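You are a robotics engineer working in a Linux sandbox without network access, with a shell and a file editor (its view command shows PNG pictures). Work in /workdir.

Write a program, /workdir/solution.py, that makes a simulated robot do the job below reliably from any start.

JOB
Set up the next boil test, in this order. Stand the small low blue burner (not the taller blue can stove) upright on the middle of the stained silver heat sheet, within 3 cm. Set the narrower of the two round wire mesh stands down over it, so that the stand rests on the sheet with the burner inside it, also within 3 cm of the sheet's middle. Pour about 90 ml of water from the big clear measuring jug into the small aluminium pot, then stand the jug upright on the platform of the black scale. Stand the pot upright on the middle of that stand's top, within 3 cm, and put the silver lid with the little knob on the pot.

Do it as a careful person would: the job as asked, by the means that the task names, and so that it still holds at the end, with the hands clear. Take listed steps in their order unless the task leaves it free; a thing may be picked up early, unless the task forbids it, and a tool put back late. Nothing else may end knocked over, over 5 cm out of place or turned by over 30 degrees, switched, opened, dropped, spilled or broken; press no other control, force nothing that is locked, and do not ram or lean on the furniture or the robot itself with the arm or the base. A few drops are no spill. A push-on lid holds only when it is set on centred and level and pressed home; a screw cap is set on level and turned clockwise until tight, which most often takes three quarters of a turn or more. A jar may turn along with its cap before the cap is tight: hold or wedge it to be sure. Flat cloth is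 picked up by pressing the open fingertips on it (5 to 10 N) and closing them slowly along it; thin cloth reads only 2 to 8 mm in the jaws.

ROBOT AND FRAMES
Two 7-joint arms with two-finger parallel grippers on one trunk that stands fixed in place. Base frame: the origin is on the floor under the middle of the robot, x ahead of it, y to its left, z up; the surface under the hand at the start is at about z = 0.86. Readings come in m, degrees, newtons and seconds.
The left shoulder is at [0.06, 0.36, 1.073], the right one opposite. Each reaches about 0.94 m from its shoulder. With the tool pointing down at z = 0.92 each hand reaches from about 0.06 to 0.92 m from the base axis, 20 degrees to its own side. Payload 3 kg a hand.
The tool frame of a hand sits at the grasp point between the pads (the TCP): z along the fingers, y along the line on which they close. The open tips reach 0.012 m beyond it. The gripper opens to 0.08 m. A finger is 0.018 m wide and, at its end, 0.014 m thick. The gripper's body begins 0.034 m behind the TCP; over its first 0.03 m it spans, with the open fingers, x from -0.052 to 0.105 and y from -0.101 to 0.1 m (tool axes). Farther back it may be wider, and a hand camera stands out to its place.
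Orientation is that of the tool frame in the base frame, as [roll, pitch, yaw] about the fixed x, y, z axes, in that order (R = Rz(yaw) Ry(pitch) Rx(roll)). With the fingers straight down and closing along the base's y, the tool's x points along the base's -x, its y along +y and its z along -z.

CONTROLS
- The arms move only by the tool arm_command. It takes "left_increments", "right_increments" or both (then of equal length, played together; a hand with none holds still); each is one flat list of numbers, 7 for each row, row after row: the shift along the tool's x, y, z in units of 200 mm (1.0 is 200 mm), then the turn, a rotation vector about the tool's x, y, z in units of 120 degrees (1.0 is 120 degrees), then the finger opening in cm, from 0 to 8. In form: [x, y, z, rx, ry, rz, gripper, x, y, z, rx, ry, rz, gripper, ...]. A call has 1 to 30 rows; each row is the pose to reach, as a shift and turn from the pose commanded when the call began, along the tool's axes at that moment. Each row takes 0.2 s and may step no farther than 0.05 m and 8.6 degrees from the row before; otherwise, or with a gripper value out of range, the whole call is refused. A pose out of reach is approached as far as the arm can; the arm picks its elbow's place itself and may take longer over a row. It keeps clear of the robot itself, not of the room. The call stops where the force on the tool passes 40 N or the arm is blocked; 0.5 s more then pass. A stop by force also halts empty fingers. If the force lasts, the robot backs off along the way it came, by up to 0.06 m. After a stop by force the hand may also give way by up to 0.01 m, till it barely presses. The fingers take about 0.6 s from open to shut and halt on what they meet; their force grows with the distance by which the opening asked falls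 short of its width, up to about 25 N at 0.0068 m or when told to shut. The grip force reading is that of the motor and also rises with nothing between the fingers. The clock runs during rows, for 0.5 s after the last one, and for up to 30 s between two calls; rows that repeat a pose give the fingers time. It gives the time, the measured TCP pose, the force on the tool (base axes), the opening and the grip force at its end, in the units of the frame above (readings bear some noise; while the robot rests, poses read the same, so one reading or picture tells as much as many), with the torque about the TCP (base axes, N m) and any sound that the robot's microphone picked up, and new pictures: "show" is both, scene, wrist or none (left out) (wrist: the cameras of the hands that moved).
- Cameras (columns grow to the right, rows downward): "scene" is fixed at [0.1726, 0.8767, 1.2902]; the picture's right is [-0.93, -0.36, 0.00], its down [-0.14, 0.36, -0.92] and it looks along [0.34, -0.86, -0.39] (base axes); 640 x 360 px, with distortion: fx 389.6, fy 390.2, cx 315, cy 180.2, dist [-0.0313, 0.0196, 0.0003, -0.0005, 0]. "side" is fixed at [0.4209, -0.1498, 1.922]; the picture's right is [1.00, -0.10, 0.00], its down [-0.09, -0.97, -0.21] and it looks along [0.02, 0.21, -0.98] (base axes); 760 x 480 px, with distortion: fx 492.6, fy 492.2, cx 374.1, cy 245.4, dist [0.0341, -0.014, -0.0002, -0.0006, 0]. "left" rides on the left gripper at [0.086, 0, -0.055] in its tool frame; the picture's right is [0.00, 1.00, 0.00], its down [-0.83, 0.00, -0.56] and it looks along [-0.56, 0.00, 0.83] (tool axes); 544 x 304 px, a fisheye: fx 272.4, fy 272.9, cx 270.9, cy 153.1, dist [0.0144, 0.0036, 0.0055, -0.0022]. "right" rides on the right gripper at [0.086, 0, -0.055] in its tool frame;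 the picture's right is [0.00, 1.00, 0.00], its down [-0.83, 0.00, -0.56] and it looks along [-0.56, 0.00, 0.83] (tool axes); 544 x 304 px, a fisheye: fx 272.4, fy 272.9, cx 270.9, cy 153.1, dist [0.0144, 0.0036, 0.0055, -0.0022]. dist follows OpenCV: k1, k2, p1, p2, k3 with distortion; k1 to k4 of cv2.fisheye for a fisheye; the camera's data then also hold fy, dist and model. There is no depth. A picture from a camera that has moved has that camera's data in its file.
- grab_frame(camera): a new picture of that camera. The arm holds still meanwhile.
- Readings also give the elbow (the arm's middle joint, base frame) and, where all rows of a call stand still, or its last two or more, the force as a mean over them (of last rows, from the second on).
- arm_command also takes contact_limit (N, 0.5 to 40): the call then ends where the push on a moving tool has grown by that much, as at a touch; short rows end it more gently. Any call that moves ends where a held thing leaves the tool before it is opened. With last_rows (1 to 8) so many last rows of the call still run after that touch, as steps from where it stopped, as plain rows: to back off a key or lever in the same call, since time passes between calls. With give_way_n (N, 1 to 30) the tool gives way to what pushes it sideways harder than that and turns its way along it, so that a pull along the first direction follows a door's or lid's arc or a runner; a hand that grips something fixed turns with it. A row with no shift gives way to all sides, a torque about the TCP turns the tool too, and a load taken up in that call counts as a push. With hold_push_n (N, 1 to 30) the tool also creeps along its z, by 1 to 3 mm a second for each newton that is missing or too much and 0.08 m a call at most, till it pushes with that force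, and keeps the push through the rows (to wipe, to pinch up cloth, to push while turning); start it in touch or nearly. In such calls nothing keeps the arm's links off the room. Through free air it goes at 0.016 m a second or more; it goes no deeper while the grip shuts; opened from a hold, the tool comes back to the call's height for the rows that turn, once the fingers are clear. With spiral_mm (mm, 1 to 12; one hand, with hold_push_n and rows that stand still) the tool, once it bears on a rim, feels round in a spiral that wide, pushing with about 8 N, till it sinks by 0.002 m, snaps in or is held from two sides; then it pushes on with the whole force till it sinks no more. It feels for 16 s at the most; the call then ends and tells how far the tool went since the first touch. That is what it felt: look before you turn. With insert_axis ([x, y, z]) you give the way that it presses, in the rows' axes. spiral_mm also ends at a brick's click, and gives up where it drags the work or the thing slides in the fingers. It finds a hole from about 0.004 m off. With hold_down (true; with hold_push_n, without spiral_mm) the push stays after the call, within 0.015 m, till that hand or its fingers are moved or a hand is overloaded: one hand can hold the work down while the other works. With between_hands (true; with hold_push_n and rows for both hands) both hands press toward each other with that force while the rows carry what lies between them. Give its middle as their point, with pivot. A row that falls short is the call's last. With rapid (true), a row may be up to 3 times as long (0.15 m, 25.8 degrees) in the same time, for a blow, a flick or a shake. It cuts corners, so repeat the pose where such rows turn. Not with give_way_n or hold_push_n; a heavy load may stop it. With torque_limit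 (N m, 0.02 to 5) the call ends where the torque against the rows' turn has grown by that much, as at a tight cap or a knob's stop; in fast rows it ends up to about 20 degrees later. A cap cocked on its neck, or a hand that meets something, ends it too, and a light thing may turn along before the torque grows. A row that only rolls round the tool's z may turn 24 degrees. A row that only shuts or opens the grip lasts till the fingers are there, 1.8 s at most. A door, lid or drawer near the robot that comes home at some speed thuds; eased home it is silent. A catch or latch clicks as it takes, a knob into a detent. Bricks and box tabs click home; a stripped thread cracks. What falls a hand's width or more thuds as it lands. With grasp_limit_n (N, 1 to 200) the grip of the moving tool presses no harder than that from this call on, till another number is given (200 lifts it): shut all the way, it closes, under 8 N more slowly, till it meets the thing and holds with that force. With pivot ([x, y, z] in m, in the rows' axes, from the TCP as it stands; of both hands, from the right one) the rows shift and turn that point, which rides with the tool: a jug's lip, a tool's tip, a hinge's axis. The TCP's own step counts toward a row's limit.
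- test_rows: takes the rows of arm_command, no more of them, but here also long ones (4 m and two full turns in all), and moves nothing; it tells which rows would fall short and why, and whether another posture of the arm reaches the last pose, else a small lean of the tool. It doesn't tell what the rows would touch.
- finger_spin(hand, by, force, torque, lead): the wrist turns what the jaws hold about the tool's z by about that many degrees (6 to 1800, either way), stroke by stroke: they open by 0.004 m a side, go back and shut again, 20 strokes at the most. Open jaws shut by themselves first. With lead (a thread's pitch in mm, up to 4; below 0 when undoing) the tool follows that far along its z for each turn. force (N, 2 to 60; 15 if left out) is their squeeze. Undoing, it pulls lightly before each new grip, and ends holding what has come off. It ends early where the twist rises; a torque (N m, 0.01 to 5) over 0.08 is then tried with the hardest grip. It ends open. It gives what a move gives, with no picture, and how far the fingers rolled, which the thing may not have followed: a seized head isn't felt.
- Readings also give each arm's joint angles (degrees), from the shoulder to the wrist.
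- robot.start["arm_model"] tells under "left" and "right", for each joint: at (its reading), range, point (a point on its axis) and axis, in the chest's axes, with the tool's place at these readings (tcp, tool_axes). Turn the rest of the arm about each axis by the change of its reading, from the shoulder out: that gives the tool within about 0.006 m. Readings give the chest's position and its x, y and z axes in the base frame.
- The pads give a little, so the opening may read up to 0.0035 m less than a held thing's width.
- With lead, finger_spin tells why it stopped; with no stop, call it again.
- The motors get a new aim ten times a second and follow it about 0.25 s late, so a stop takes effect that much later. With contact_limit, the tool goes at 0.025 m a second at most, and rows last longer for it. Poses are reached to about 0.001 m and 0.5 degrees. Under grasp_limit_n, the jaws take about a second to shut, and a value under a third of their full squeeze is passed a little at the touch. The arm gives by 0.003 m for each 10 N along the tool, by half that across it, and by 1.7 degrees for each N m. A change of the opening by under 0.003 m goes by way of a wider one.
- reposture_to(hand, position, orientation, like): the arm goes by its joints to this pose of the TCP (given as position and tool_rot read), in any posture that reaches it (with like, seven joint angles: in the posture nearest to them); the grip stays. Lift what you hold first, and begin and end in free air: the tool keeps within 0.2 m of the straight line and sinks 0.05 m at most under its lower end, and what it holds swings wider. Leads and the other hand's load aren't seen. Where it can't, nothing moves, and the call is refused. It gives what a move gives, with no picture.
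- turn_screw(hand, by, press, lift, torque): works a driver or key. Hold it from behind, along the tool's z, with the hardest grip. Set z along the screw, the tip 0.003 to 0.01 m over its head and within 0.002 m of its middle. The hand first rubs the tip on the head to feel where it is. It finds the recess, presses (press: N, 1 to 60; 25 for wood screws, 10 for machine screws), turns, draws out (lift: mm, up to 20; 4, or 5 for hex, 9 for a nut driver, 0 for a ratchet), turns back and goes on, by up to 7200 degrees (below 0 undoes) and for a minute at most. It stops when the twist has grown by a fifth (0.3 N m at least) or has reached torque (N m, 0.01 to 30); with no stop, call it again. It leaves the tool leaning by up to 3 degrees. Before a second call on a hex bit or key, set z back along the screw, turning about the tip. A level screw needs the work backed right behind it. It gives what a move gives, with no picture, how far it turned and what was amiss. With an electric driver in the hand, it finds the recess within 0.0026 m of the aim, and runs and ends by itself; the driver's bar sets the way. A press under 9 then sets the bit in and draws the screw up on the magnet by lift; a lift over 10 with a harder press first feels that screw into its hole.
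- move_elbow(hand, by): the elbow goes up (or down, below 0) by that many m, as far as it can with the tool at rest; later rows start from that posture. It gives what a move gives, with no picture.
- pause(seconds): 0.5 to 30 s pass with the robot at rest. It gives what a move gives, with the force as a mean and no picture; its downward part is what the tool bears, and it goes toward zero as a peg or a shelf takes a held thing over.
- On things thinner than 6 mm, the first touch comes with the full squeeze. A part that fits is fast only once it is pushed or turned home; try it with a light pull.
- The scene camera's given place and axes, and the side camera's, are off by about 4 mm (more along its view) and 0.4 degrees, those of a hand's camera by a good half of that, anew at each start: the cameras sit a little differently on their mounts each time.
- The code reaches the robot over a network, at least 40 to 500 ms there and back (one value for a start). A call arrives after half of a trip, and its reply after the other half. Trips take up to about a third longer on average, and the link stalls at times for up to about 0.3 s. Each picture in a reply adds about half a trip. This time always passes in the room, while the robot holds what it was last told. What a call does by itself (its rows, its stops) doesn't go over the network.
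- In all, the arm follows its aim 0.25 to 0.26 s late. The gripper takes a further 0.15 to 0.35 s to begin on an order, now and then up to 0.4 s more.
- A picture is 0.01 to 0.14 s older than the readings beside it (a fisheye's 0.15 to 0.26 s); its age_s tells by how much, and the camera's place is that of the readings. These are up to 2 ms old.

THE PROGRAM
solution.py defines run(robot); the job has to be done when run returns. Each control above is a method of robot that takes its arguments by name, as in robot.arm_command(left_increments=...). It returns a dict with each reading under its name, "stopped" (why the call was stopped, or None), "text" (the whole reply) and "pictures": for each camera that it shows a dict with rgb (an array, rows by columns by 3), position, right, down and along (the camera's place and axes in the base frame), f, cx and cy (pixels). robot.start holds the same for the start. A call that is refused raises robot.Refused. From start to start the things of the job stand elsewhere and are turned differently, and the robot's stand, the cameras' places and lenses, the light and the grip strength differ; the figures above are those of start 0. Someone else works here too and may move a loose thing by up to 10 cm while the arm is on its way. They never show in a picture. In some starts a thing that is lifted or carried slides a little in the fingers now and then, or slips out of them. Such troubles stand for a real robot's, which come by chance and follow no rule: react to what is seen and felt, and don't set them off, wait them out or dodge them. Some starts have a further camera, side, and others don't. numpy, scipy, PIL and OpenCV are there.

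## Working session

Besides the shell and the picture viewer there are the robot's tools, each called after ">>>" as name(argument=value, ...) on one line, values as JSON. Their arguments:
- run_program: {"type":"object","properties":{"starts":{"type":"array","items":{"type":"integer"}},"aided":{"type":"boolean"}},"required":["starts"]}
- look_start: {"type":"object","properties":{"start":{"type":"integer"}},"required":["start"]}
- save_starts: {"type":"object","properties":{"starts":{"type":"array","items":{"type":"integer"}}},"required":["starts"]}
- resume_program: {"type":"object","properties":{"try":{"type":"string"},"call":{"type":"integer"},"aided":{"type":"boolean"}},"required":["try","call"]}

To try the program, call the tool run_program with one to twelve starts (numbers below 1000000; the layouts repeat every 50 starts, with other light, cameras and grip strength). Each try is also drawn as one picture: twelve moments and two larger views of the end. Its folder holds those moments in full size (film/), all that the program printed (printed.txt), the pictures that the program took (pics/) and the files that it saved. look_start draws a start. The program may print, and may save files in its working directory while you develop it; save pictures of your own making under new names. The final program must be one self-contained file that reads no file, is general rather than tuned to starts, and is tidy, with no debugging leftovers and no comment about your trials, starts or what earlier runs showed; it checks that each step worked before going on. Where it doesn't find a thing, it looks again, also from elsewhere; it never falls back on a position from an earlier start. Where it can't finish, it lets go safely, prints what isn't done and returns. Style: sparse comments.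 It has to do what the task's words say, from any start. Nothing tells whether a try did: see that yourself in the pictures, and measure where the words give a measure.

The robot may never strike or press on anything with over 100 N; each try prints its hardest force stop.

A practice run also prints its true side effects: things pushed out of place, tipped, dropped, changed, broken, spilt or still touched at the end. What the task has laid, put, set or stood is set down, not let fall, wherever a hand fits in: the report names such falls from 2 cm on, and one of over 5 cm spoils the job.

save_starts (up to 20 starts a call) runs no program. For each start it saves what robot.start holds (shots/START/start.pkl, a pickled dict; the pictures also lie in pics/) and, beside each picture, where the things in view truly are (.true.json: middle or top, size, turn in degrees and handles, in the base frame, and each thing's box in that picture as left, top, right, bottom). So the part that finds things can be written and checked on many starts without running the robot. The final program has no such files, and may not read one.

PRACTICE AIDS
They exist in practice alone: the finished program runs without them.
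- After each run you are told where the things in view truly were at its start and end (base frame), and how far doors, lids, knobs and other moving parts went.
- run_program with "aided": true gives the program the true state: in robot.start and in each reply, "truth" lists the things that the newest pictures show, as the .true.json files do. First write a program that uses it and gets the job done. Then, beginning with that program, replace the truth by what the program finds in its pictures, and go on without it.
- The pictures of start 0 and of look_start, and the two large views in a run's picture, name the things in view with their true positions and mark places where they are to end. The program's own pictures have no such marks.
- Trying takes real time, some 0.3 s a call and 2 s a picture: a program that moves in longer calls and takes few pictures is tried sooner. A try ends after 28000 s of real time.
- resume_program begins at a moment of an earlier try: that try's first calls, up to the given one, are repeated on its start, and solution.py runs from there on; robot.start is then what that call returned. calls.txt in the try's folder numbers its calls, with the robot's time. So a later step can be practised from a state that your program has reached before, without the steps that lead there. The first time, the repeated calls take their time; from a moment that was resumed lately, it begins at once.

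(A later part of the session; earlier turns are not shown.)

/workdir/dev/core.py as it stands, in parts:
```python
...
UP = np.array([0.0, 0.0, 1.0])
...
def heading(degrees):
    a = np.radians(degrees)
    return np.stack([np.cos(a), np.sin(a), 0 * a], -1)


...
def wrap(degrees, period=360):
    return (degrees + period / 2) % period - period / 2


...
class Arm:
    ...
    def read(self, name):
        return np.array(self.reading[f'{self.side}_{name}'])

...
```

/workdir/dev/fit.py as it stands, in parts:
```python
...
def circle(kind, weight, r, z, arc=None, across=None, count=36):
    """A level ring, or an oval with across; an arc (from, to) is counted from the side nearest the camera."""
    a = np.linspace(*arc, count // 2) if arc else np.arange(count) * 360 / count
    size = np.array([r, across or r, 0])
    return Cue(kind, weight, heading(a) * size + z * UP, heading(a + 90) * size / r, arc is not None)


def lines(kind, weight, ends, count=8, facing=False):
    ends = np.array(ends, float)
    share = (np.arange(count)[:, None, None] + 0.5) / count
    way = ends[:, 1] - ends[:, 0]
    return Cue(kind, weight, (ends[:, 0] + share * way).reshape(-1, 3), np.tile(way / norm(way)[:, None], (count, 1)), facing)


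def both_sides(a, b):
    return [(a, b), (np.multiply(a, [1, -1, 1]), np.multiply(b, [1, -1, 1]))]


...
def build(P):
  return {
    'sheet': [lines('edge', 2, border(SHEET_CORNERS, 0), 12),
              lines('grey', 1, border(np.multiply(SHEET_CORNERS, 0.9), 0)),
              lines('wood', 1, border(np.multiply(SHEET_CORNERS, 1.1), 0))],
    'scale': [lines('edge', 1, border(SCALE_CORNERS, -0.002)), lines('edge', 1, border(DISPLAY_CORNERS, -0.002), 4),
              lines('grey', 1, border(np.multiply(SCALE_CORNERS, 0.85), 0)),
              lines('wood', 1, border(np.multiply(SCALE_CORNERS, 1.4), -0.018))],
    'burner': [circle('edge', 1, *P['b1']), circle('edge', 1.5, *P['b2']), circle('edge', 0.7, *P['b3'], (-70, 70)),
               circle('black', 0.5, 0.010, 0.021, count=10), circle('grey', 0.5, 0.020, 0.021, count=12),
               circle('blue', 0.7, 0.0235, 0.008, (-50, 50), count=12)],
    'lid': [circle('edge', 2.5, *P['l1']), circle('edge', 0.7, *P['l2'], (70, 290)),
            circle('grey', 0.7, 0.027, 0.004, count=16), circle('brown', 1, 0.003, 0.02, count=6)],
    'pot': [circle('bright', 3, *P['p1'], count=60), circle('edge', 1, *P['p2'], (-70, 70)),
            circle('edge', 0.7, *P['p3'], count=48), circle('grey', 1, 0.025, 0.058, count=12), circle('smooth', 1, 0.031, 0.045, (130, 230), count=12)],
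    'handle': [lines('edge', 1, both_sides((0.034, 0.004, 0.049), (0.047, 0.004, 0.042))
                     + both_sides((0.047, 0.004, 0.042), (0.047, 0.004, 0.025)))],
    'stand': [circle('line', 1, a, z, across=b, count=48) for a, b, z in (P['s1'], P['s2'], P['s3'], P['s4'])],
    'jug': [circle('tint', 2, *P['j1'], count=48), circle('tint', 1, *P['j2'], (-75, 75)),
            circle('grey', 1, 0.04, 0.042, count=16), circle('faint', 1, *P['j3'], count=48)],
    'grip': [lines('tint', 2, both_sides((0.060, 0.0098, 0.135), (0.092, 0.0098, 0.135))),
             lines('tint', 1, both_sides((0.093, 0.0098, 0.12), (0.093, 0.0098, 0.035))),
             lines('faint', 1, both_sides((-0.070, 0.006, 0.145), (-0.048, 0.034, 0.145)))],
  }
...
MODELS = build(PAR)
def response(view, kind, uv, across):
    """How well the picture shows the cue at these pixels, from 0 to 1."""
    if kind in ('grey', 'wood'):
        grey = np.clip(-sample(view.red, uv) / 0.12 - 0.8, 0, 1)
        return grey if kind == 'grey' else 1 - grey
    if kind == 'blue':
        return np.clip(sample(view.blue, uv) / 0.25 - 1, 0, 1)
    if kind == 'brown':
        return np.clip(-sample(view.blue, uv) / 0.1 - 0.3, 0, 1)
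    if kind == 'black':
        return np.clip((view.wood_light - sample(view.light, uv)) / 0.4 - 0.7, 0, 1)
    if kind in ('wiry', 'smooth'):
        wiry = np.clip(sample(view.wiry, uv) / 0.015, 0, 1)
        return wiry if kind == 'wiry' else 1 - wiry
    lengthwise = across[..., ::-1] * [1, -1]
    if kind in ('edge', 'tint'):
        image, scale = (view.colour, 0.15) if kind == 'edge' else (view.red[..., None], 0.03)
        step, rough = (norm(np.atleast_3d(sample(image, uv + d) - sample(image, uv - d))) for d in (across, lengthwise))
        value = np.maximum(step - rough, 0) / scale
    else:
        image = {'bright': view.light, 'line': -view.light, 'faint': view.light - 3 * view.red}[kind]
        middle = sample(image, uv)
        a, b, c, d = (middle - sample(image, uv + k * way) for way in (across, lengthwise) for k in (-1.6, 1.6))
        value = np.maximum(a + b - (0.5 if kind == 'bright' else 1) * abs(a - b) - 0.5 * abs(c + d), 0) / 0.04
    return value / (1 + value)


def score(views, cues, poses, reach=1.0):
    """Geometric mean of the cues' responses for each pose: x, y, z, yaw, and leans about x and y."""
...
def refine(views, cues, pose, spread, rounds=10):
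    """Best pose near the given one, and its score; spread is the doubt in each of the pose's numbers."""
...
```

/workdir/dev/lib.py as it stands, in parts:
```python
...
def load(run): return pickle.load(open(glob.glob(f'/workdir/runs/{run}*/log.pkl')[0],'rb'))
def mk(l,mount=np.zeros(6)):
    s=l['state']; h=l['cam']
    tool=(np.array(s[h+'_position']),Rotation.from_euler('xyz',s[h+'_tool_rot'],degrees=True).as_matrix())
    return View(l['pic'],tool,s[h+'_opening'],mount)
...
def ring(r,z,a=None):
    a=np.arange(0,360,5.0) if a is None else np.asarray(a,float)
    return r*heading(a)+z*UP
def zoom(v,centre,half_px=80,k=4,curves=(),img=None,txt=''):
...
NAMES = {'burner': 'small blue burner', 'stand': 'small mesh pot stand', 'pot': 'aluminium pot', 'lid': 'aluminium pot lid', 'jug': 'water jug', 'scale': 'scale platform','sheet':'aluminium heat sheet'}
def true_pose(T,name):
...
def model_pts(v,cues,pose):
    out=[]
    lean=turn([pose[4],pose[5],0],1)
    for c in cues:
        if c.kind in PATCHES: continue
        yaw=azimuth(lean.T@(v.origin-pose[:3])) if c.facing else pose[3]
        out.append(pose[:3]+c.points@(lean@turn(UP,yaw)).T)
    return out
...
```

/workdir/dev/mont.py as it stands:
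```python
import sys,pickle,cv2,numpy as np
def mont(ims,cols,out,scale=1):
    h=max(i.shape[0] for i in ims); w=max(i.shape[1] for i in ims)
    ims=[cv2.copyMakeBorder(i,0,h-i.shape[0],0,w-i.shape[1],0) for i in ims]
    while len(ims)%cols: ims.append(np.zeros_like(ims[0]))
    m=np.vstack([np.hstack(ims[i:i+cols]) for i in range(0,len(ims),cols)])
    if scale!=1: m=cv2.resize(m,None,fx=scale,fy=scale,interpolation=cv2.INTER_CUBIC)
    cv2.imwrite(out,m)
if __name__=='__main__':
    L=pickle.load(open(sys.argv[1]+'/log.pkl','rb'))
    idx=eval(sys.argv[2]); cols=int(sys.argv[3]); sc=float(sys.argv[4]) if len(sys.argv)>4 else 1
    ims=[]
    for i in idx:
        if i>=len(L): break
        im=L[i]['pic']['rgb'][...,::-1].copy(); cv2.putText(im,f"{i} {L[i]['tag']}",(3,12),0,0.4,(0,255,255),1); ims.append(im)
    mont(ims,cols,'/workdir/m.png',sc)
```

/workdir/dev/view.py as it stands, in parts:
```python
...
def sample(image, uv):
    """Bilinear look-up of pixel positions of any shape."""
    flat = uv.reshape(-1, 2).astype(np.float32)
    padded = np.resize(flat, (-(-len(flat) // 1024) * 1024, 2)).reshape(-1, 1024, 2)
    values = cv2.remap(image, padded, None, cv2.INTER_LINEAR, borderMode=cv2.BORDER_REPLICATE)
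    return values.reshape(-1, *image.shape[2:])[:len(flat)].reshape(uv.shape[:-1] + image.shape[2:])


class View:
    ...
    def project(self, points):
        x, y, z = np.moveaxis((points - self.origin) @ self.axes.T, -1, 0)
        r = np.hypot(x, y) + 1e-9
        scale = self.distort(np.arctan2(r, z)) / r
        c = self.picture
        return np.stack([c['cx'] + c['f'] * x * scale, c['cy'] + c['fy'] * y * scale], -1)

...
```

View /workdir/m.png

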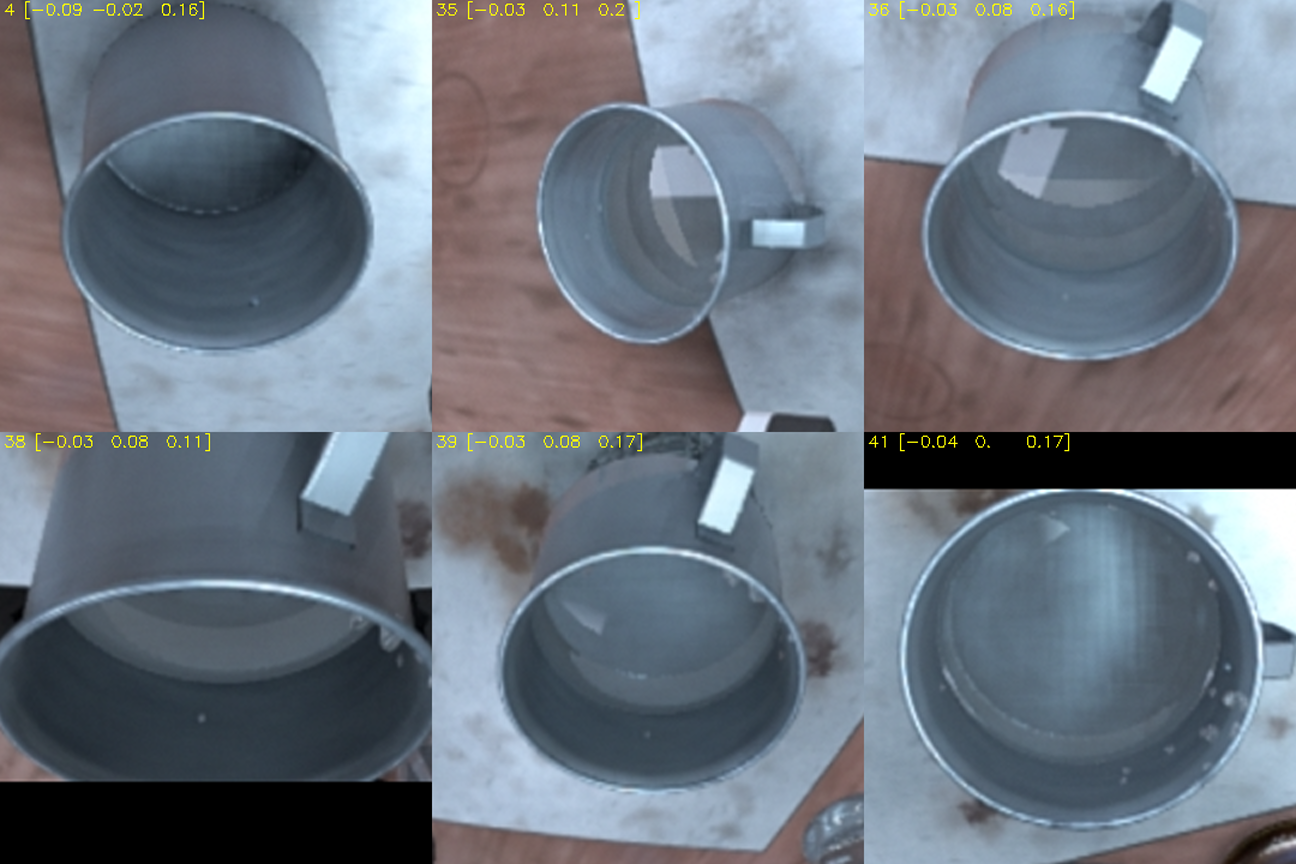

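```bash
cd /workdir; python3 dev/mont.py runs/012_start1 "[13,14,15,16,18,32]" 2 1.1; cat runs/012_start1/dbg.txt | cut -c1-170 | sed -n 1,200p | grep -v "^.*near pot" | head -60
```

```text
0/0 == survey
8/8 == clear_pot
26/29 held pot True [-0. -0. -1.] yaw 35.0 tilt 0 0.0615
30/33 set pot short by -1.3 stopped in row 7 (left hand): the force on the tool changed by as much as was asked; the commanded pose now lies on the row's line, as far alo
35/40    moved aluminium pot [0.68, 0.055, 0.903] -> [0.681, 0.055, 0.891] -90.0 0
35/40 == place_burner
44/49 near burner [0. 0. 0.] yaw 127.0 tilt 0
64/72 held burner True [0.6 0.2 0. ] yaw 87.0 tilt 0 0.0466
68/79 set burner short by -0.4 stopped in row 7 (left hand): the force on the tool changed by as much as was asked; the commanded pose now lies on the row's line, as far 
73/88    moved small blue burner [0.736, 0.178, 0.885] -> [0.735, 0.178, 0.873] 87.0 0
73/88    moved small mesh pot stand [0.789, 0.218, 0.88] -> [0.765, 0.261, 0.88] -67.0 0
73/88 near burner [-0.4  0.2  0. ] yaw 87.0 tilt 0
73/88 == place_stand
77/95    moved small mesh pot stand [0.765, 0.261, 0.88] -> [0.742, 0.302, 0.88] -72.0 0
77/95 near stand [-47.  84.   0.] yaw -72.0 tilt 0
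79/99 near stand [0. 0. 0.] yaw -72.0 tilt 0
96/122 near burner [0. 0. 0.] yaw 87.0 tilt 0
98/127 held stand True [ 0.  0. -1.] yaw -72.0 tilt 0 0.0545
104/134 set stand short by -1.0 stopped in row 13 (left hand): the force on the tool changed by as much as was asked; the commanded pose now lies on the row's line, as fa
108/141    moved small mesh pot stand [0.735, 0.178, 0.912] -> [0.735, 0.178, 0.88] -72.0 0
108/141 near stand [0. 0. 0.] yaw -72.0 tilt 0
108/141 == pour
117/150 near jug [0. 0. 0.] yaw 64.0 tilt 0
127/164 held jug True [ 3.  4. -6.] yaw 64.0 tilt 2 0.0481
156/200 held jug True [-0.8  2.   1.2] yaw 89.0 tilt 1 0.0481
165/226    moved small blue burner [0.735, 0.178, 0.873] -> [0.744, 0.188, 0.873] 76.0 0
165/226    moved small mesh pot stand [0.735, 0.178, 0.88] -> [0.744, 0.195, 0.88] -84.0 0
165/226    moved water jug [0.666, 0.068, 0.992] -> [0.677, 0.155, 1.009] 90.0 43
165/226    moved aluminium pot [0.68, 0.053, 0.891] -> [0.683, 0.155, 0.891] -90.0 1
170/248    moved small blue burner [0.744, 0.188, 0.873] -> [0.748, 0.193, 0.873] 72.0 0
170/248    moved small mesh pot stand [0.744, 0.195, 0.88] -> [0.749, 0.2, 0.88] -98.0 0
170/248    moved aluminium pot [0.683, 0.155, 0.891] -> [0.677, 0.142, 0.891] -101.0 0
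170/248 held jug True [  0.  -72.2 -60.8] yaw 90.0 tilt 47 0.0499
175/268 tilt 54.0 true 51 gone 0.0 [ 0.01 -0.01  0.  ] [20.6 60.6 41.5 52.4 13.5 40.1 24.8]
180/310 tilt 55.0 true 52 gone -0.05 [-0.01  0.    0.02] [19.5 60.4 42.6 54.1 14.4 38.8 23.3]
185/325 tilt 56.0 true 53 gone 0.06 [-0.01  0.   -0.03] [18.7 60.2 43.4 55.1 15.  38.2 22.5]
190/342 tilt 57.0 true 54 gone 0.01 [-0.01 -0.03 -0.01] [17.6 60.  44.5 56.8 15.9 37.  21.2]
195/356 tilt 58.0 true 55 gone 0.07 [-0.03 -0.01  0.  ] [16.5 59.9 45.6 58.2 16.8 35.9 19.8]
200/378 tilt 59.0 true 56 gone -0.17 [-0.03  0.   -0.03] [15.3 59.9 46.9 59.8 17.8 34.7 18.2]
204/392 tilt 60.0 true 57 gone 0.1 [-0.01  0.01  0.01] [14.2 60.  48.1 61.1 18.6 33.6 16.7]
210/405 tilt 61.0 true 58 gone 0.32 [-0.03  0.    0.02] [13.3 59.9 48.9 62.2 19.2 33.  15.8]
215/422 tilt 62.0 true 59 gone 0.07 [-0.06 -0.01 -0.02] [12.4 60.1 50.  63.1 20.  32.2 14.4]
219/451 tilt 63.0 true 60 gone -0.07 [-0.03 -0.01  0.01] [11.4 60.3 51.2 64.2 20.8 31.3 13. ]
224/488 tilt 64.0 true 61 gone 0.29 [-0.03  0.02  0.  ] [10.2 60.6 52.5 65.5 21.6 30.4 11.3]
230/525 tilt 65.0 true 62 gone 0.3 [-0.02  0.    0.01] [ 9.3 60.9 53.7 66.4 22.3 29.7  9.9]
234/570 tilt 66.0 true 63 gone 0.64 [-0.07 -0.01  0.  ] [ 7.9 61.6 55.5 67.6 23.4 28.7  7.9]
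239/620 tilt 67.0 true 64 gone 0.92 [-0.05 -0.02 -0.03] [ 7.  61.9 56.5 68.4 23.9 28.1  6.7]
265/658 poured 0.9
268/662 == place_jug
270/666 held jug True [ -1.4 -64.8 -44.9] yaw 90.0 tilt 41 0.0493
287/690 set jug short by 8.9 stopped in row 3 (right hand): the force on the tool changed by as much as was asked; the commanded pose now lies on the row's line, as far a
292/699    moved water jug [0.675, 0.256, 1.017] -> [0.562, -0.16, 0.939] 89.0 14
292/699    moved aluminium pot [0.677, 0.142, 0.891] -> [0.705, 0.036, 0.891] -39.0 0
292/699 near jug [ -0.2  96.5 -31. ] yaw 89.0 tilt 14
296/702 == place_pot
324/747 near stand [14. 22.  0.] yaw -98.0 tilt 0
327/755 held pot True [-0.  2. -6.] yaw 88.0 tilt 0 0.0619
334/767 set pot short by 0.2 stopped in row 6 (left hand): the force on the tool changed by as much as was asked; the commanded pose now lies on the row's line, as far al
338/776    moved aluminium pot [0.752, 0.206, 0.934] -> [0.751, 0.204, 0.928] -34.0 0
338/776 == place_lid
```

View /workdir/m.png

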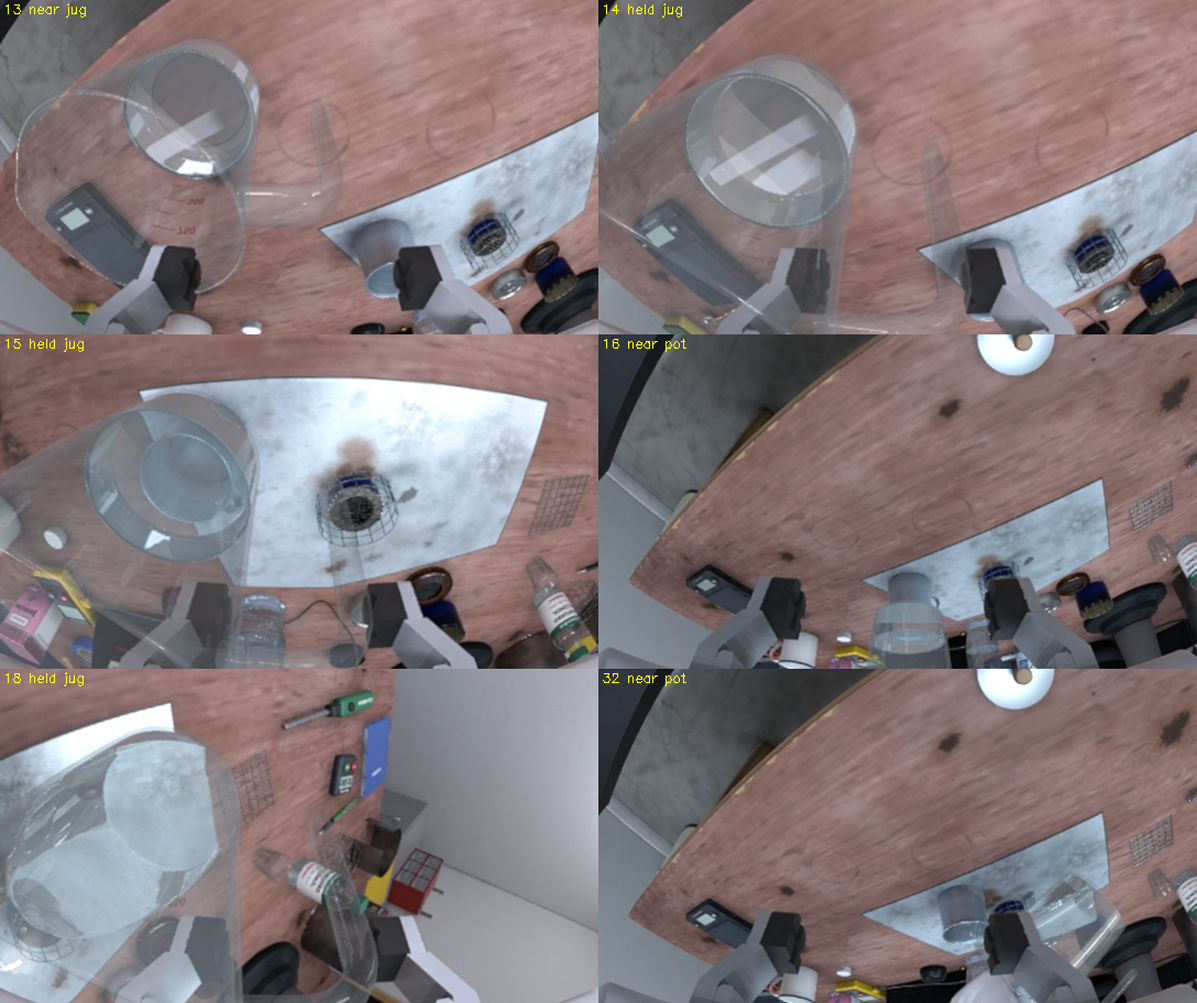

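```bash
cd /workdir/dev; cat > t10.py <<'E'
from lib import *
MO=pickle.load(open('mounts.pkl','rb'))
ims=[]
def plane(v,p,yaw,side=0):
    r=np.arange(0.04,0.115,0.00025); z=np.arange(0.155,0.0,-0.00025)
    P=p[:3]+r[None,:,None]*heading(yaw)+z[:,None,None]*UP+side*heading(yaw+90)
    im=cv2.cvtColor(np.clip(230+700*sample(v.red,v.project(P)),0,255).astype(np.uint8),cv2.COLOR_GRAY2BGR)
    for rr in np.arange(0.04,0.115,0.01):
        for zz in np.arange(0,0.155,0.01):
            cv2.circle(im,(int(round((rr-0.04)/0.00025)),int(round((0.155-zz)/0.00025))),1+(round(rr*1000)%50==0 or round(zz*1000)%50==0),(0,0,255),-1)
    return im
for d,(ml,mr) in MO.items():
    if d[-2:] not in ('14','35','23','38'): continue
    L=pickle.load(open(d+'/log.pkl','rb')); T=L[-1]['truth']; tp=true_pose(T,'jug')
    for i in (5,7):
        v=mk(L[i],mr); p,s=refine([v],MODELS['jug'],tp,[.002,.002,0,0,0,0])
        red=cv2.cvtColor(np.clip(200+600*v.red,0,255).astype(np.uint8),cv2.COLOR_GRAY2BGR)
        ims.append(zoom(v,p[:3]+0.1*UP+0.02*heading(p[3]),110 if i==5 else 165,3 if i==5 else 2,model_pts(v,MODELS['grip'],p),img=red,txt=f'{d[-2:]} {i} {s:.2f}'))
        ys=np.arange(0,360,2.0); poses=np.tile(p,(len(ys),1)); poses[:,3]=ys
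        sc=score([v],MODELS['grip'],poses,1.4); b=ys[sc.argmax()]
        print(d[-2:],i,'err',wrap(b-tp[3]),sc.max().round(2),sc[abs(wrap(ys-b))>20].max().round(2),[score([v],[c],p[None],1.4)[0].round(2) for c in MODELS['grip']])
mont(ims,4,'../m.png',0.6)
E
python3 t10.py
```

```text
14 5 err 1.0 0.58 0.18 [np.float32(0.66), np.float32(0.51), np.float32(0.56)]
14 7 err -1.0 0.35 0.21 [np.float32(0.43), np.float32(0.23), np.float32(0.49)]
23 5 err -1.0 0.47 0.15 [np.float32(0.51), np.float32(0.45), np.float32(0.57)]
23 7 err 1.0 0.28 0.21 [np.float32(0.23), np.float32(0.19), np.float32(0.62)]
35 5 err 2.0 0.4 0.22 [np.float32(0.44), np.float32(0.19), np.float32(0.41)]
35 7 err -4.0 0.32 0.25 [np.float32(0.16), np.float32(0.23), np.float32(0.31)]
38 5 err 0.0 0.47 0.2 [np.float32(0.49), np.float32(0.41), np.float32(0.5)]
38 7 err 2.0 0.22 0.19 [np.float32(0.3), np.float32(0.22), np.float32(0.08)]
```

View /workdir/m.png

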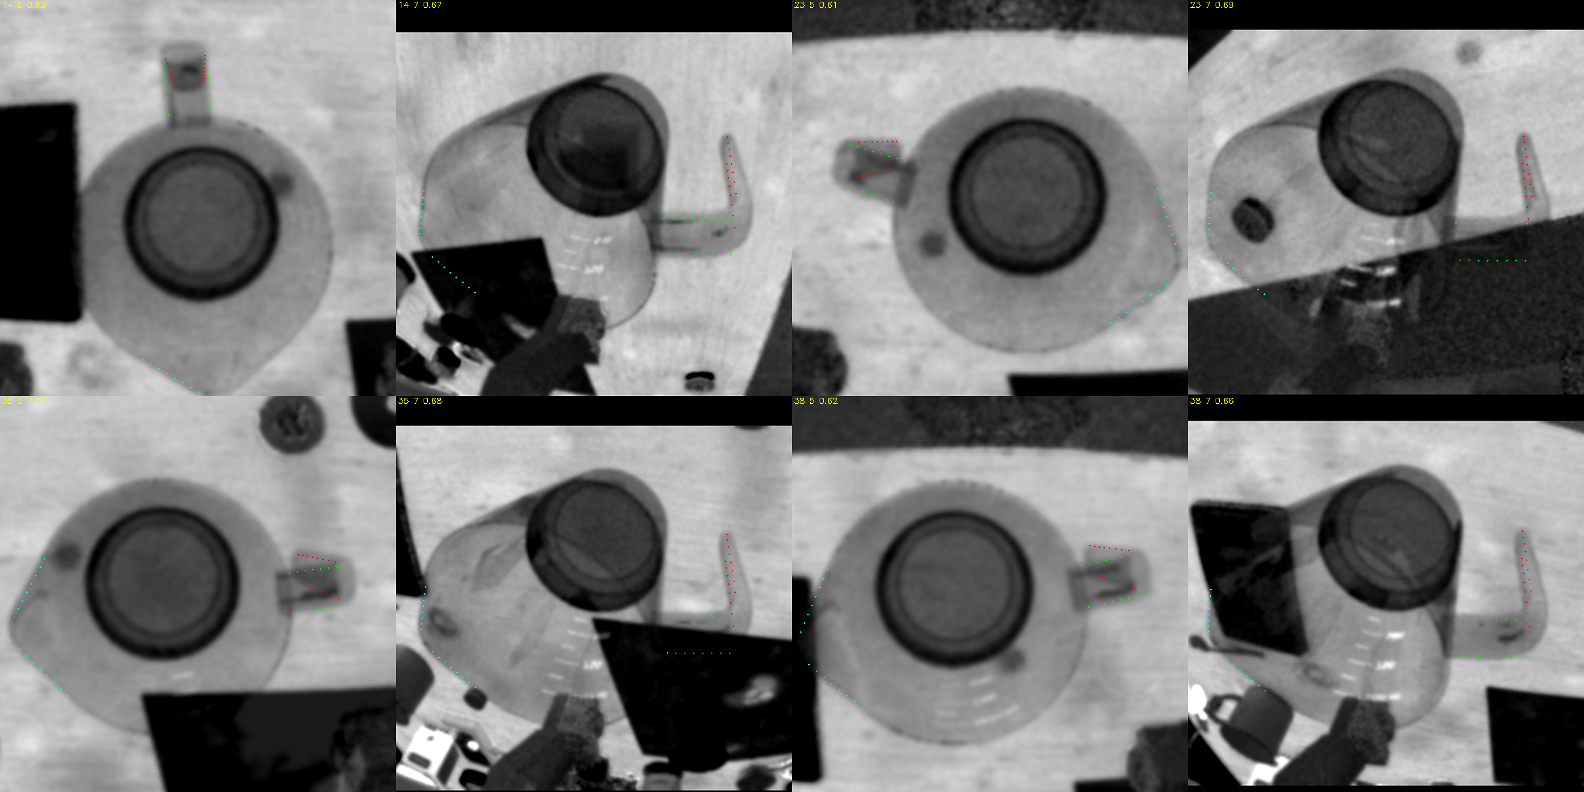

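```bash
cd /workdir/dev; cat > t11.py <<'E'
from lib import *
MO=pickle.load(open('mounts.pkl','rb'))
D=[]
for d,(ml,mr) in MO.items():
    L=pickle.load(open(d+'/log.pkl','rb')); T=L[0]['truth']; tp=true_pose(L[-1]['truth'],'jug')
    if d[-2:]=='21': continue
    V={i:mk(L[i],mr if L[i]['cam']=='right' else ml) for i in (1,2,3,4,5,7)}
    p,s=refine([V[5],V[7]],MODELS['jug'],tp,[.002,.002,0,0,0,0]); D.append((d[-2:],V,p))
def G(x):
    return [lines('tint', 2, both_sides((0.060, x[0], x[1]), (0.090, x[0], x[1]))),
            lines('tint', 1, both_sides((x[2], x[3], 0.10), (x[4], x[5], 0.04))),
            lines('tint', 1, both_sides((x[6], x[7], 0.12), (x[8], x[9], 0.04))),
            lines('faint', 1, both_sides((-x[10], 0.006, 0.145), (-x[11], 0.034, 0.145)))]
x0=np.array([0.0098,0.135,0.090,0.009,0.089,0.007,0.099,0.009,0.094,0.007,0.070,0.048])
def obj(x):
    g=G(x); return np.mean([score([V[i]],g,p[None],1.4)[0] for _,V,p in D for i in (3,5,7)])
rng=np.random.default_rng(0); x=x0.copy(); b=obj(x); print(b)
for it in range(500):
    y=x+rng.normal(size=len(x))*0.0012*(rng.random(len(x))<0.25); o=obj(y)
    if o>b: x,b=y,o
print(b,list(x.round(4)))
g=G(x)
for n,V,p in D:
    o=n
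    for idx in ((5,),(7,),(5,7),(1,2,3),(1,2,3,4,5)):
        ys=np.arange(0,360,1.0); poses=np.tile(p,(len(ys),1)); poses[:,3]=ys
        sc=score([V[i] for i in idx],g,poses,1.4); b=ys[sc.argmax()]
        o+=f' | {wrap(b-p[3]):4.0f} {sc.max():.2f}/{sc[abs(wrap(ys-b))>20].max():.2f}'
    print(o)
E
python3 t11.py
```

```text
0.3250799
0.38864225 [np.float64(0.0115), np.float64(0.1342), np.float64(0.0914), np.float64(0.0115), np.float64(0.0904), np.float64(0.0111), np.float64(0.1007), np.float64(0.0097), np.float64(0.0985), np.float64(0.0086), np.float64(0.07), np.float64(0.048)]
14 |    0 0.48/0.21 |    0 0.45/0.21 |    0 0.48/0.17 |    0 0.31/0.25 |    0 0.37/0.19
15 |   -1 0.50/0.26 |    0 0.41/0.32 |   -1 0.46/0.21 |   -1 0.42/0.19 |   -1 0.46/0.21
22 |   -1 0.37/0.16 |    0 0.44/0.21 |    0 0.42/0.16 |    0 0.41/0.19 |    0 0.40/0.16
23 |    1 0.46/0.15 |    0 0.37/0.20 |    1 0.43/0.15 |    2 0.29/0.18 |    2 0.36/0.16
34 |    0 0.37/0.20 |    0 0.45/0.17 |    0 0.43/0.19 |   -1 0.42/0.24 |    0 0.41/0.19
35 |    1 0.43/0.20 |    0 0.35/0.24 |    0 0.39/0.21 |    1 0.30/0.20 |    1 0.36/0.18
38 |    0 0.47/0.22 |    0 0.30/0.22 |    0 0.42/0.19 |    0 0.29/0.20 |    0 0.37/0.20
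```

```bash
cd /workdir/dev; python3 - <<'E'
s=open('fit.py').read()
s=s.replace("""    'grip': [lines('tint', 2, both_sides((0.060, 0.0098, 0.135), (0.092, 0.0098, 0.135))),
             lines('tint', 1, both_sides((0.093, 0.0098, 0.12), (0.093, 0.0098, 0.035))),""","""    'grip': [lines('tint', 2, both_sides((0.060, 0.0115, 0.134), (0.090, 0.0115, 0.134))),
             lines('tint', 1, both_sides((0.0914, 0.0115, 0.10), (0.0904, 0.0111, 0.04))),
             lines('tint', 1, both_sides((0.1007, 0.0097, 0.12), (0.0985, 0.0086, 0.04))),""")
s=s.replace("""    else:
        image = {'bright'""","""    elif kind == 'brink':
        value = np.maximum(sample(view.light, uv + across) - sample(view.light, uv - across), 0) / 0.1
    else:
        image = {'bright'""")
open('fit.py','w').write(s)
E
cat > t12.py <<'E'
from lib import *
MO=pickle.load(open('mounts.pkl','rb'))
D=[]
L=load('012'); m=np.array([0.00054,0.00077,-0.00382,0.06,-0.11,0.21])
for i in (2,3,4,35,36,38,39,41): D.append((f'012/{i}',mk(L[i],m),true_pose(L[i]['truth'],'pot')))
for d,(ml,mr) in MO.items():
    L=pickle.load(open(d+'/log.pkl','rb'))
    for i in (9,11): D.append((f'{d[-2:]}/{i}',mk(L[i],ml),true_pose(L[i]['truth'],'pot')))
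for n,v,tp in D:
    p,s=refine([v],MODELS['pot'][:1],tp,[.001,.001,0,0,0,0])
    rs=np.arange(0.029,0.0345,0.0002)
    c=circle('brink',1,0.031,0.058,count=60)
    def f(r,sg,arc=None):
        c=circle('brink',1,r,0.058,arc,count=60); c.along=c.along*sg; return score([v],[c],p[None],1.4)[0]
    a=np.array([f(r,-1) for r in rs]); b=np.array([f(r,1) for r in rs]); c=np.array([f(r,-1,(80,280)) for r in rs])
    print(n,((p-tp)[:2]*1000).round(1),f'ridge {s:.2f} | - {rs[a.argmax()]:.4f} {a.max():.2f} | + {rs[b.argmax()]:.4f} {b.max():.2f} | far {rs[c.argmax()]:.4f} {c.max():.2f}')
E
python3 t12.py
```

```text
012/2 [0.  0.2] ridge 0.46 | - 0.0316 0.77 | + 0.0330 0.21 | far 0.0316 0.74
012/3 [ 1.3 -0.3] ridge 0.68 | - 0.0314 0.61 | + 0.0330 0.59 | far 0.0332 0.34
012/4 [-0.6 -0.2] ridge 0.50 | - 0.0314 0.74 | + 0.0328 0.31 | far 0.0314 0.75
012/35 [0.1 0.2] ridge 0.89 | - 0.0310 0.71 | + 0.0332 0.72 | far 0.0308 0.69
012/36 [-0.3  0. ] ridge 0.89 | - 0.0310 0.69 | + 0.0330 0.71 | far 0.0310 0.64
012/38 [ 0.9 -1.4] ridge 0.63 | - 0.0316 0.67 | + 0.0332 0.55 | far 0.0320 0.55
012/39 [ 0.5 -0.4] ridge 0.51 | - 0.0314 0.79 | + 0.0328 0.33 | far 0.0314 0.78
012/41 [ 0.6 -0.2] ridge 0.83 | - 0.0314 0.80 | + 0.0328 0.47 | far 0.0314 0.77
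14/9 [-0.9 -1.4] ridge 0.62 | - 0.0304 0.76 | + 0.0344 0.39 | far 0.0300 0.72
14/11 [ 0.2 -0.9] ridge 0.33 | - 0.0316 0.74 | + 0.0330 0.20 | far 0.0320 0.73
15/9 [-1.  -0.9] ridge 0.61 | - 0.0304 0.75 | + 0.0344 0.37 | far 0.0302 0.73
15/11 [-1.2  1.4] ridge 0.35 | - 0.0316 0.74 | + 0.0334 0.23 | far 0.0318 0.69
21/9 [-0.8  0.1] ridge 0.68 | - 0.0306 0.76 | + 0.0338 0.41 | far 0.0298 0.72
21/11 [0.4 0.1] ridge 0.46 | - 0.0316 0.77 | + 0.0330 0.23 | far 0.0316 0.74
22/9 [-0.5 -1.4] ridge 0.68 | - 0.0306 0.74 | + 0.0342 0.42 | far 0.0300 0.70
22/11 [ 0.6 -0.3] ridge 0.48 | - 0.0316 0.75 | + 0.0332 0.25 | far 0.0316 0.72
23/9 [-1.  -0.3] ridge 0.71 | - 0.0306 0.77 | + 0.0340 0.47 | far 0.0298 0.73
23/11 [0. 0.] ridge 0.50 | - 0.0314 0.77 | + 0.0328 0.25 | far 0.0316 0.74
34/9 [-1.4 -0.5] ridge 0.67 | - 0.0306 0.77 | + 0.0342 0.42 | far 0.0300 0.74
34/11 [1.2 1.7] ridge 0.33 | - 0.0312 0.56 | + 0.0344 0.24 | far 0.0306 0.64
35/9 [-0.9 -1.1] ridge 0.67 | - 0.0306 0.77 | + 0.0342 0.43 | far 0.0302 0.73
35/11 [ 0.4 -0.1] ridge 0.48 | - 0.0316 0.79 | + 0.0332 0.25 | far 0.0316 0.77
38/9 [-0.6 -0.9] ridge 0.66 | - 0.0308 0.76 | + 0.0342 0.41 | far 0.0302 0.71
38/11 [-0.6 -0.3] ridge 0.42 | - 0.0316 0.78 | + 0.0328 0.24 | far 0.0320 0.75
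```

```bash
cd /workdir/dev; python3 - <<'E'
s=open('fit.py').read()
s=s.replace("sample(view.light, uv + across) - sample(view.light, uv - across), 0) / 0.1","sample(view.light, uv - across) - sample(view.light, uv + across), 0) / 0.1")
a=s.index("    'pot': [circle('bright'"); b=s.index("    'stand': [circle('line'")
s=s[:a]+"""    'pot': [circle('bright', 2, *P['p1'], count=60), circle('brink', 2.5, 0.0313, 0.058, count=60),
            circle('edge', 0.5, *P['p2'], (-70, 70)), circle('grey', 1, 0.025, 0.058, count=12)],
"""+s[b:]
open('fit.py','w').write(s)
E
cat > t13.py <<'E'
from lib import *
import copy
MO=pickle.load(open('mounts.pkl','rb'))
def without(v,pts):
    w=copy.copy(v); w.free=v.free.copy(); cv2.fillConvexPoly(w.free,cv2.convexHull(v.project(pts).astype(np.int32)),0); return w
D=[]
L=load('012'); m=np.array([0.00054,0.00077,-0.00382,0.06,-0.11,0.21])
for i in (2,4,35,36,39,41): D.append((f'012/{i}',[mk(L[i],m)],true_pose(L[i]['truth'],'pot')))
for d,(ml,mr) in MO.items():
    L=pickle.load(open(d+'/log.pkl','rb'))
    for idx in ((9,),(8,9),(0,2,8,9)): D.append((f'{d[-2:]}/{idx}',[mk(L[i],ml) for i in idx],true_pose(L[9]['truth'],'pot')))
E=[]
for n,V,tp in D:
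    p,s=refine(V,MODELS['pot'],tp,[.001,.001,0,0,0,0])
    E.append((n,[without(v,p[:3]+ring(0.0345,0.058)) for v in V],p,s,(p-tp)[:2]*1000))
def G(x):
    a,b,c,d=(0.035,x[0],x[1]),(x[2],x[0],x[3]),(x[4],x[0],x[5]),(0.035,x[0],x[6])
    return [lines('edge',1,both_sides(a,b)),lines('edge',1,both_sides(b,c)),lines('edge',0.5,both_sides(c,d))]
x=np.array([0.0035,0.045,0.0485,0.040,0.049,0.024,0.017])
def obj(x):
    g=G(x); return np.mean([score(V,g,p[None],1.4)[0] for n,V,p,_,_ in E if n[:3]=='012' or len(V)==1])
rng=np.random.default_rng(0); b=obj(x); print(b)
for it in range(600):
    y=x+rng.normal(size=len(x))*0.001*(rng.random(len(x))<0.3); o=obj(y)
    if o>b: x,b=y,o
print(b,[float(k) for k in x.round(4)]); g=G(x)
for n,V,p,s,e in E:
    ys=np.arange(0,360,2.0); poses=np.tile(p,(len(ys),1)); poses[:,3]=ys
    sc=score(V,g,poses,1.4); b=ys[sc.argmax()]
    print(n,f'{s:.2f}',e.round(1),f'{wrap(b-p[3]):4.0f} {sc.max():.2f}/{sc[abs(wrap(ys-b))>20].max():.2f} true {sc[abs(wrap(ys-p[3]))<5].max():.2f}')
E
python3 t13.py
```

```text
0.29907757
0.32797268 [0.0044, 0.0453, 0.0477, 0.0414, 0.0498, 0.0253, 0.0189]
012/2 0.63 [-0.1  0.2]   23 0.16/0.14 true 0.13
012/4 0.63 [-0.7 -0.3] -157 0.14/0.14 true 0.13
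012/35 0.74 [0.  0.3]   -4 0.43/0.16 true 0.43
012/36 0.75 [-0.4  0.2]   -4 0.31/0.16 true 0.31
012/39 0.66 [ 0.5 -0.4]   -3 0.31/0.19 true 0.31
012/41 0.78 [ 0.6 -0.2] -119 0.26/0.21 true 0.20
14/(9,) 0.70 [-0.9 -1.4]    1 0.42/0.19 true 0.42
14/(8, 9) 0.66 [ 0.  -1.4]    1 0.33/0.15 true 0.33
14/(0, 2, 8, 9) 0.66 [-0.6 -1.8]    1 0.31/0.17 true 0.31
15/(9,) 0.69 [-0.9 -0.9]   -1 0.37/0.19 true 0.37
15/(8, 9) 0.66 [ 0.3 -1.2]    1 0.30/0.15 true 0.30
15/(0, 2, 8, 9) 0.66 [ 0.  -1.1]    1 0.34/0.15 true 0.34
21/(9,) 0.72 [-0.7  0.2]    1 0.48/0.18 true 0.48
21/(8, 9) 0.69 [-0.   0.1]    1 0.33/0.14 true 0.33
21/(0, 2, 8, 9) 0.70 [-0.1  0.1]    1 0.33/0.15 true 0.33
22/(9,) 0.71 [-0.4 -1.2]   -1 0.42/0.17 true 0.42
22/(8, 9) 0.68 [ 0.6 -1.1]    1 0.31/0.14 true 0.31
22/(0, 2, 8, 9) 0.68 [ 0.1 -1.4]   -1 0.36/0.13 true 0.36
23/(9,) 0.73 [-0.9 -0.1]    1 0.46/0.18 true 0.46
23/(8, 9) 0.72 [-0.5 -0.2]    1 0.34/0.15 true 0.34
23/(0, 2, 8, 9) 0.72 [-0.7 -0.2]    1 0.32/0.17 true 0.32
34/(9,) 0.73 [-1.2 -0.5]   -1 0.47/0.18 true 0.47
34/(8, 9) 0.71 [-0.3 -0.1]    1 0.35/0.15 true 0.35
34/(0, 2, 8, 9) 0.72 [-0.9 -0.7]    1 0.34/0.17 true 0.34
35/(9,) 0.72 [-0.8 -1.1]    1 0.46/0.19 true 0.46
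35/(8, 9) 0.71 [ 0.7 -1. ]    1 0.33/0.14 true 0.33
35/(0, 2, 8, 9) 0.71 [ 0.2 -1.2]    1 0.35/0.15 true 0.35
38/(9,) 0.72 [-0.6 -0.8]    1 0.47/0.19 true 0.47
38/(8, 9) 0.72 [-0.4 -1.1]    1 0.35/0.15 true 0.35
38/(0, 2, 8, 9) 0.72 [-0.5 -1.1]    1 0.34/0.16 true 0.34
```

```bash
cd /workdir/dev; cat col.py; cat > t14.py <<'E'
from lib import *
L=load('012'); M={'left':np.array([0.00054,0.00077,-0.00382,0.06,-0.11,0.21]),'right':np.array([-.0014,.0007,.0001,.133,-.12,.031])}
ims=[]
for i,n in ((3,'pot'),(38,'pot'),(6,'burner'),(11,'stand'),(42,'lid'),(43,'lid'),(14,'jug'),(15,'jug'),(10,'burner'),(12,'stand'),(12,'burner'),(37,'stand')):
    v=mk(L[i],M[L[i]['cam']]); tp=true_pose(L[i]['truth'],n); cues=MODELS[n]+(MODELS['grip'] if n=='jug' else [])
    o=f'{i} {n} tilt {L[i]["truth"][NAMES[n]].get("tilt")} '
    y=3*(n in('stand','jug'))
    for sp in ([.003,.003,0,y,0,0],[.003,.003,.003,y,0,0],[.003,.003,.003,y,3,3]):
        p,s=refine([v],cues,tp+[.001,-.001,0,0,0,0],sp,14); o+=f'| {s:.2f} {((p-tp)[:3]*1000).round(1)} {(p-tp)[3:].round(1)}'
    print(o)
    im=v.picture['rgb'][...,::-1].copy()
    for P in model_pts(v,cues,p):
        for q in v.project(P): cv2.circle(im,(int(round(q[0])),int(round(q[1]))),1,(0,255,0),-1)
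    ims.append(im[:,60:480] if n!='jug' else im[:,:420])
mont(ims,4,'../m.png',0.95)
E
python3 t14.py
```

```text
def aim(target, distance, yaw, pitch):
    R = down(yaw, pitch)
    return target - R @ (np.array([0.086, 0, -0.055]) + distance * np.array([-0.56, 0, 0.83])), yaw, pitch
def run(robot):
    robot = Spy(robot)
    E = AidedEyes(robot); J = Job(robot, E); l, r = J.left, J.right
    for arm in (l, r):
        LOG.append(dict(tag='start', cam=arm.side, pic=robot.start['pictures'][arm.side], state={k: v for k, v in arm.reading.items() if k not in ('pictures', 'text')}, truth=dict(E.truth), now=[], load=None, prior=None, t=0))
    try:
        J.travel(r, np.array([0.36, -0.17, 1.2]), 0, -6)
        J.travel(l, np.array([0.35, 0.25, 1.17]), 0, -6)
        J.things, mid = E.survey(l, r)
        J.travel(r, *aim(J.things['scale'].base + [0, 0.05, 0], 0.3, 60, -10)); E.shot(r, 'scale')
        jug = J.things['jug']
        J.travel(r, *aim(jug.base, 0.36, 0, -28)); E.shot(r, 'top jug')
        jug = thing_from('jug', E.truth[NAMES['jug']])
        yaw = min((r.reachable_yaw(jug.yaw + s, jug.base) for s in (-90, 90)), key=lambda a: abs(r.wrist_angle(a, jug.base)) - 60 * (abs(wrap(jug.yaw - a - 90)) < 1))
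        r.grip = 7.2
        J.travel(r, jug.base + JUG_GRIP_OUT * heading(jug.yaw) + 0.186 * UP, yaw); E.shot(r, 'near jug'); E.shot(r, 'again')
        J.park(r)
        J.travel(l, *aim(mid, 0.27, 0, -8)); E.shot(l, 'sheet')
        J.travel(l, *aim(mid, 0.25, -80, -8)); E.shot(l, 'sheet2')
        for name, y in (('stand', -60), ('pot', 20), ('burner', -60), ('lid', 0)):
            t = J.things[name] = thing_from(name, E.truth[NAMES[name]]); l.grip = 100 * GRIPS[name].opening
            J.travel(l, t.base + (GRIPS[name].height + HOVER) * UP, J.grasp_yaw(t, y)); E.shot(l, 'near ' + name)
            l.pause(2)
        E.shot(l, 'again')
    except Exception:
        debug(traceback.format_exc()); print(traceback.format_exc()[-600:])
    debug('end')
    pickle.dump(LOG, open('log.pkl', 'wb')); pickle.dump(CALLS, open('calls.pkl', 'wb')); open('dbg.txt', 'w').write('\n'.join(DBG) + '\n')
3 pot tilt 0 | 0.61 [1.  0.3 0. ] [0. 0. 0.]| 0.64 [-1.1 -0.6  1.9] [0. 0. 0.]| 0.67 [-2.2 -2.   1.6] [ 0.  -1.3  0.8]
38 pot tilt 0 | 0.67 [ 0.7 -1.5  0. ] [0. 0. 0.]| 0.71 [-0.3 -0.4  1.2] [0. 0. 0.]| 0.72 [-0.2 -1.3  1. ] [ 0.  -0.6  0.1]
6 burner tilt 0 | 0.67 [-0.7 -0.6  0. ] [0. 0. 0.]| 0.67 [-0.3 -0.5  0.2] [0. 0. 0.]| 0.69 [-1.1 -0.8 -0.1] [0.  0.4 1.2]
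11 stand tilt 0 | 0.56 [ 0.3 -0.3  0. ] [-0.  0.  0.]| 0.57 [0.  0.1 0.4] [0.1 0.  0. ]| 0.57 [ 0.7 -1.2 -0.3] [ 0.2  0.8 -0.3]
42 lid tilt 0 | 0.65 [1.3 0.2 0. ] [0. 0. 0.]| 0.67 [ 0.5 -0.1  1.4] [0. 0. 0.]| 0.69 [ 0.6 -0.   0.5] [ 0.  -1.3  1. ]
43 lid tilt 4 | 0.73 [0.4 0.8 0. ] [0. 0. 0.]| 0.75 [ 1.2  0.9 -1.8] [0. 0. 0.]| 0.76 [ 0.1  0.7 -0. ] [ 0.  -0.2  2.5]
14 jug tilt 2 | 0.35 [-1.2 -2.1  0. ] [-0.6  0.   0. ]| 0.37 [-1.7 -2.3  1. ] [1.9 0.  0. ]| 0.38 [ 0.6 -2.2 -2.7] [-6.2  0.3 -4.9]
15 jug tilt 1 | 0.30 [-1.8 -3.4  0. ] [-2.7  0.   0. ]| 0.37 [ 0.9 -3.4 -2.9] [0.5 0.  0. ]| 0.39 [-1.4 -5.1 -3.4] [-2.4 -1.8  1.6]
10 burner tilt 0 | 0.55 [-0.6  0.6  0. ] [0. 0. 0.]| 0.55 [0.  1.  0.8] [0. 0. 0.]| 0.57 [-0.6  1.3  0.9] [0.  1.5 1.6]
12 stand tilt 0 | 0.34 [ 0.2 -0.2  0. ] [-2.9  0.   0. ]| 0.36 [ 0.9 -2.8 -3.1] [2.3 0.  0. ]| 0.38 [ 0.3 -2.1 -2.2] [3.5 0.3 1. ]
12 burner tilt 0 | 0.65 [-0.5  0.7  0. ] [0. 0. 0.]| 0.65 [-0.5  0.8  0.2] [0. 0. 0.]| 0.69 [-0.4  1.1  0.2] [0.  1.8 3.3]
37 stand tilt 0 | 0.49 [-0.2  0.9  0. ] [0.4 0.  0. ]| 0.49 [-0.2  0.7 -0.3] [0.5 0.  0. ]| 0.51 [-0.2  0.7 -0.8] [0.4 0.3 1. ]
```

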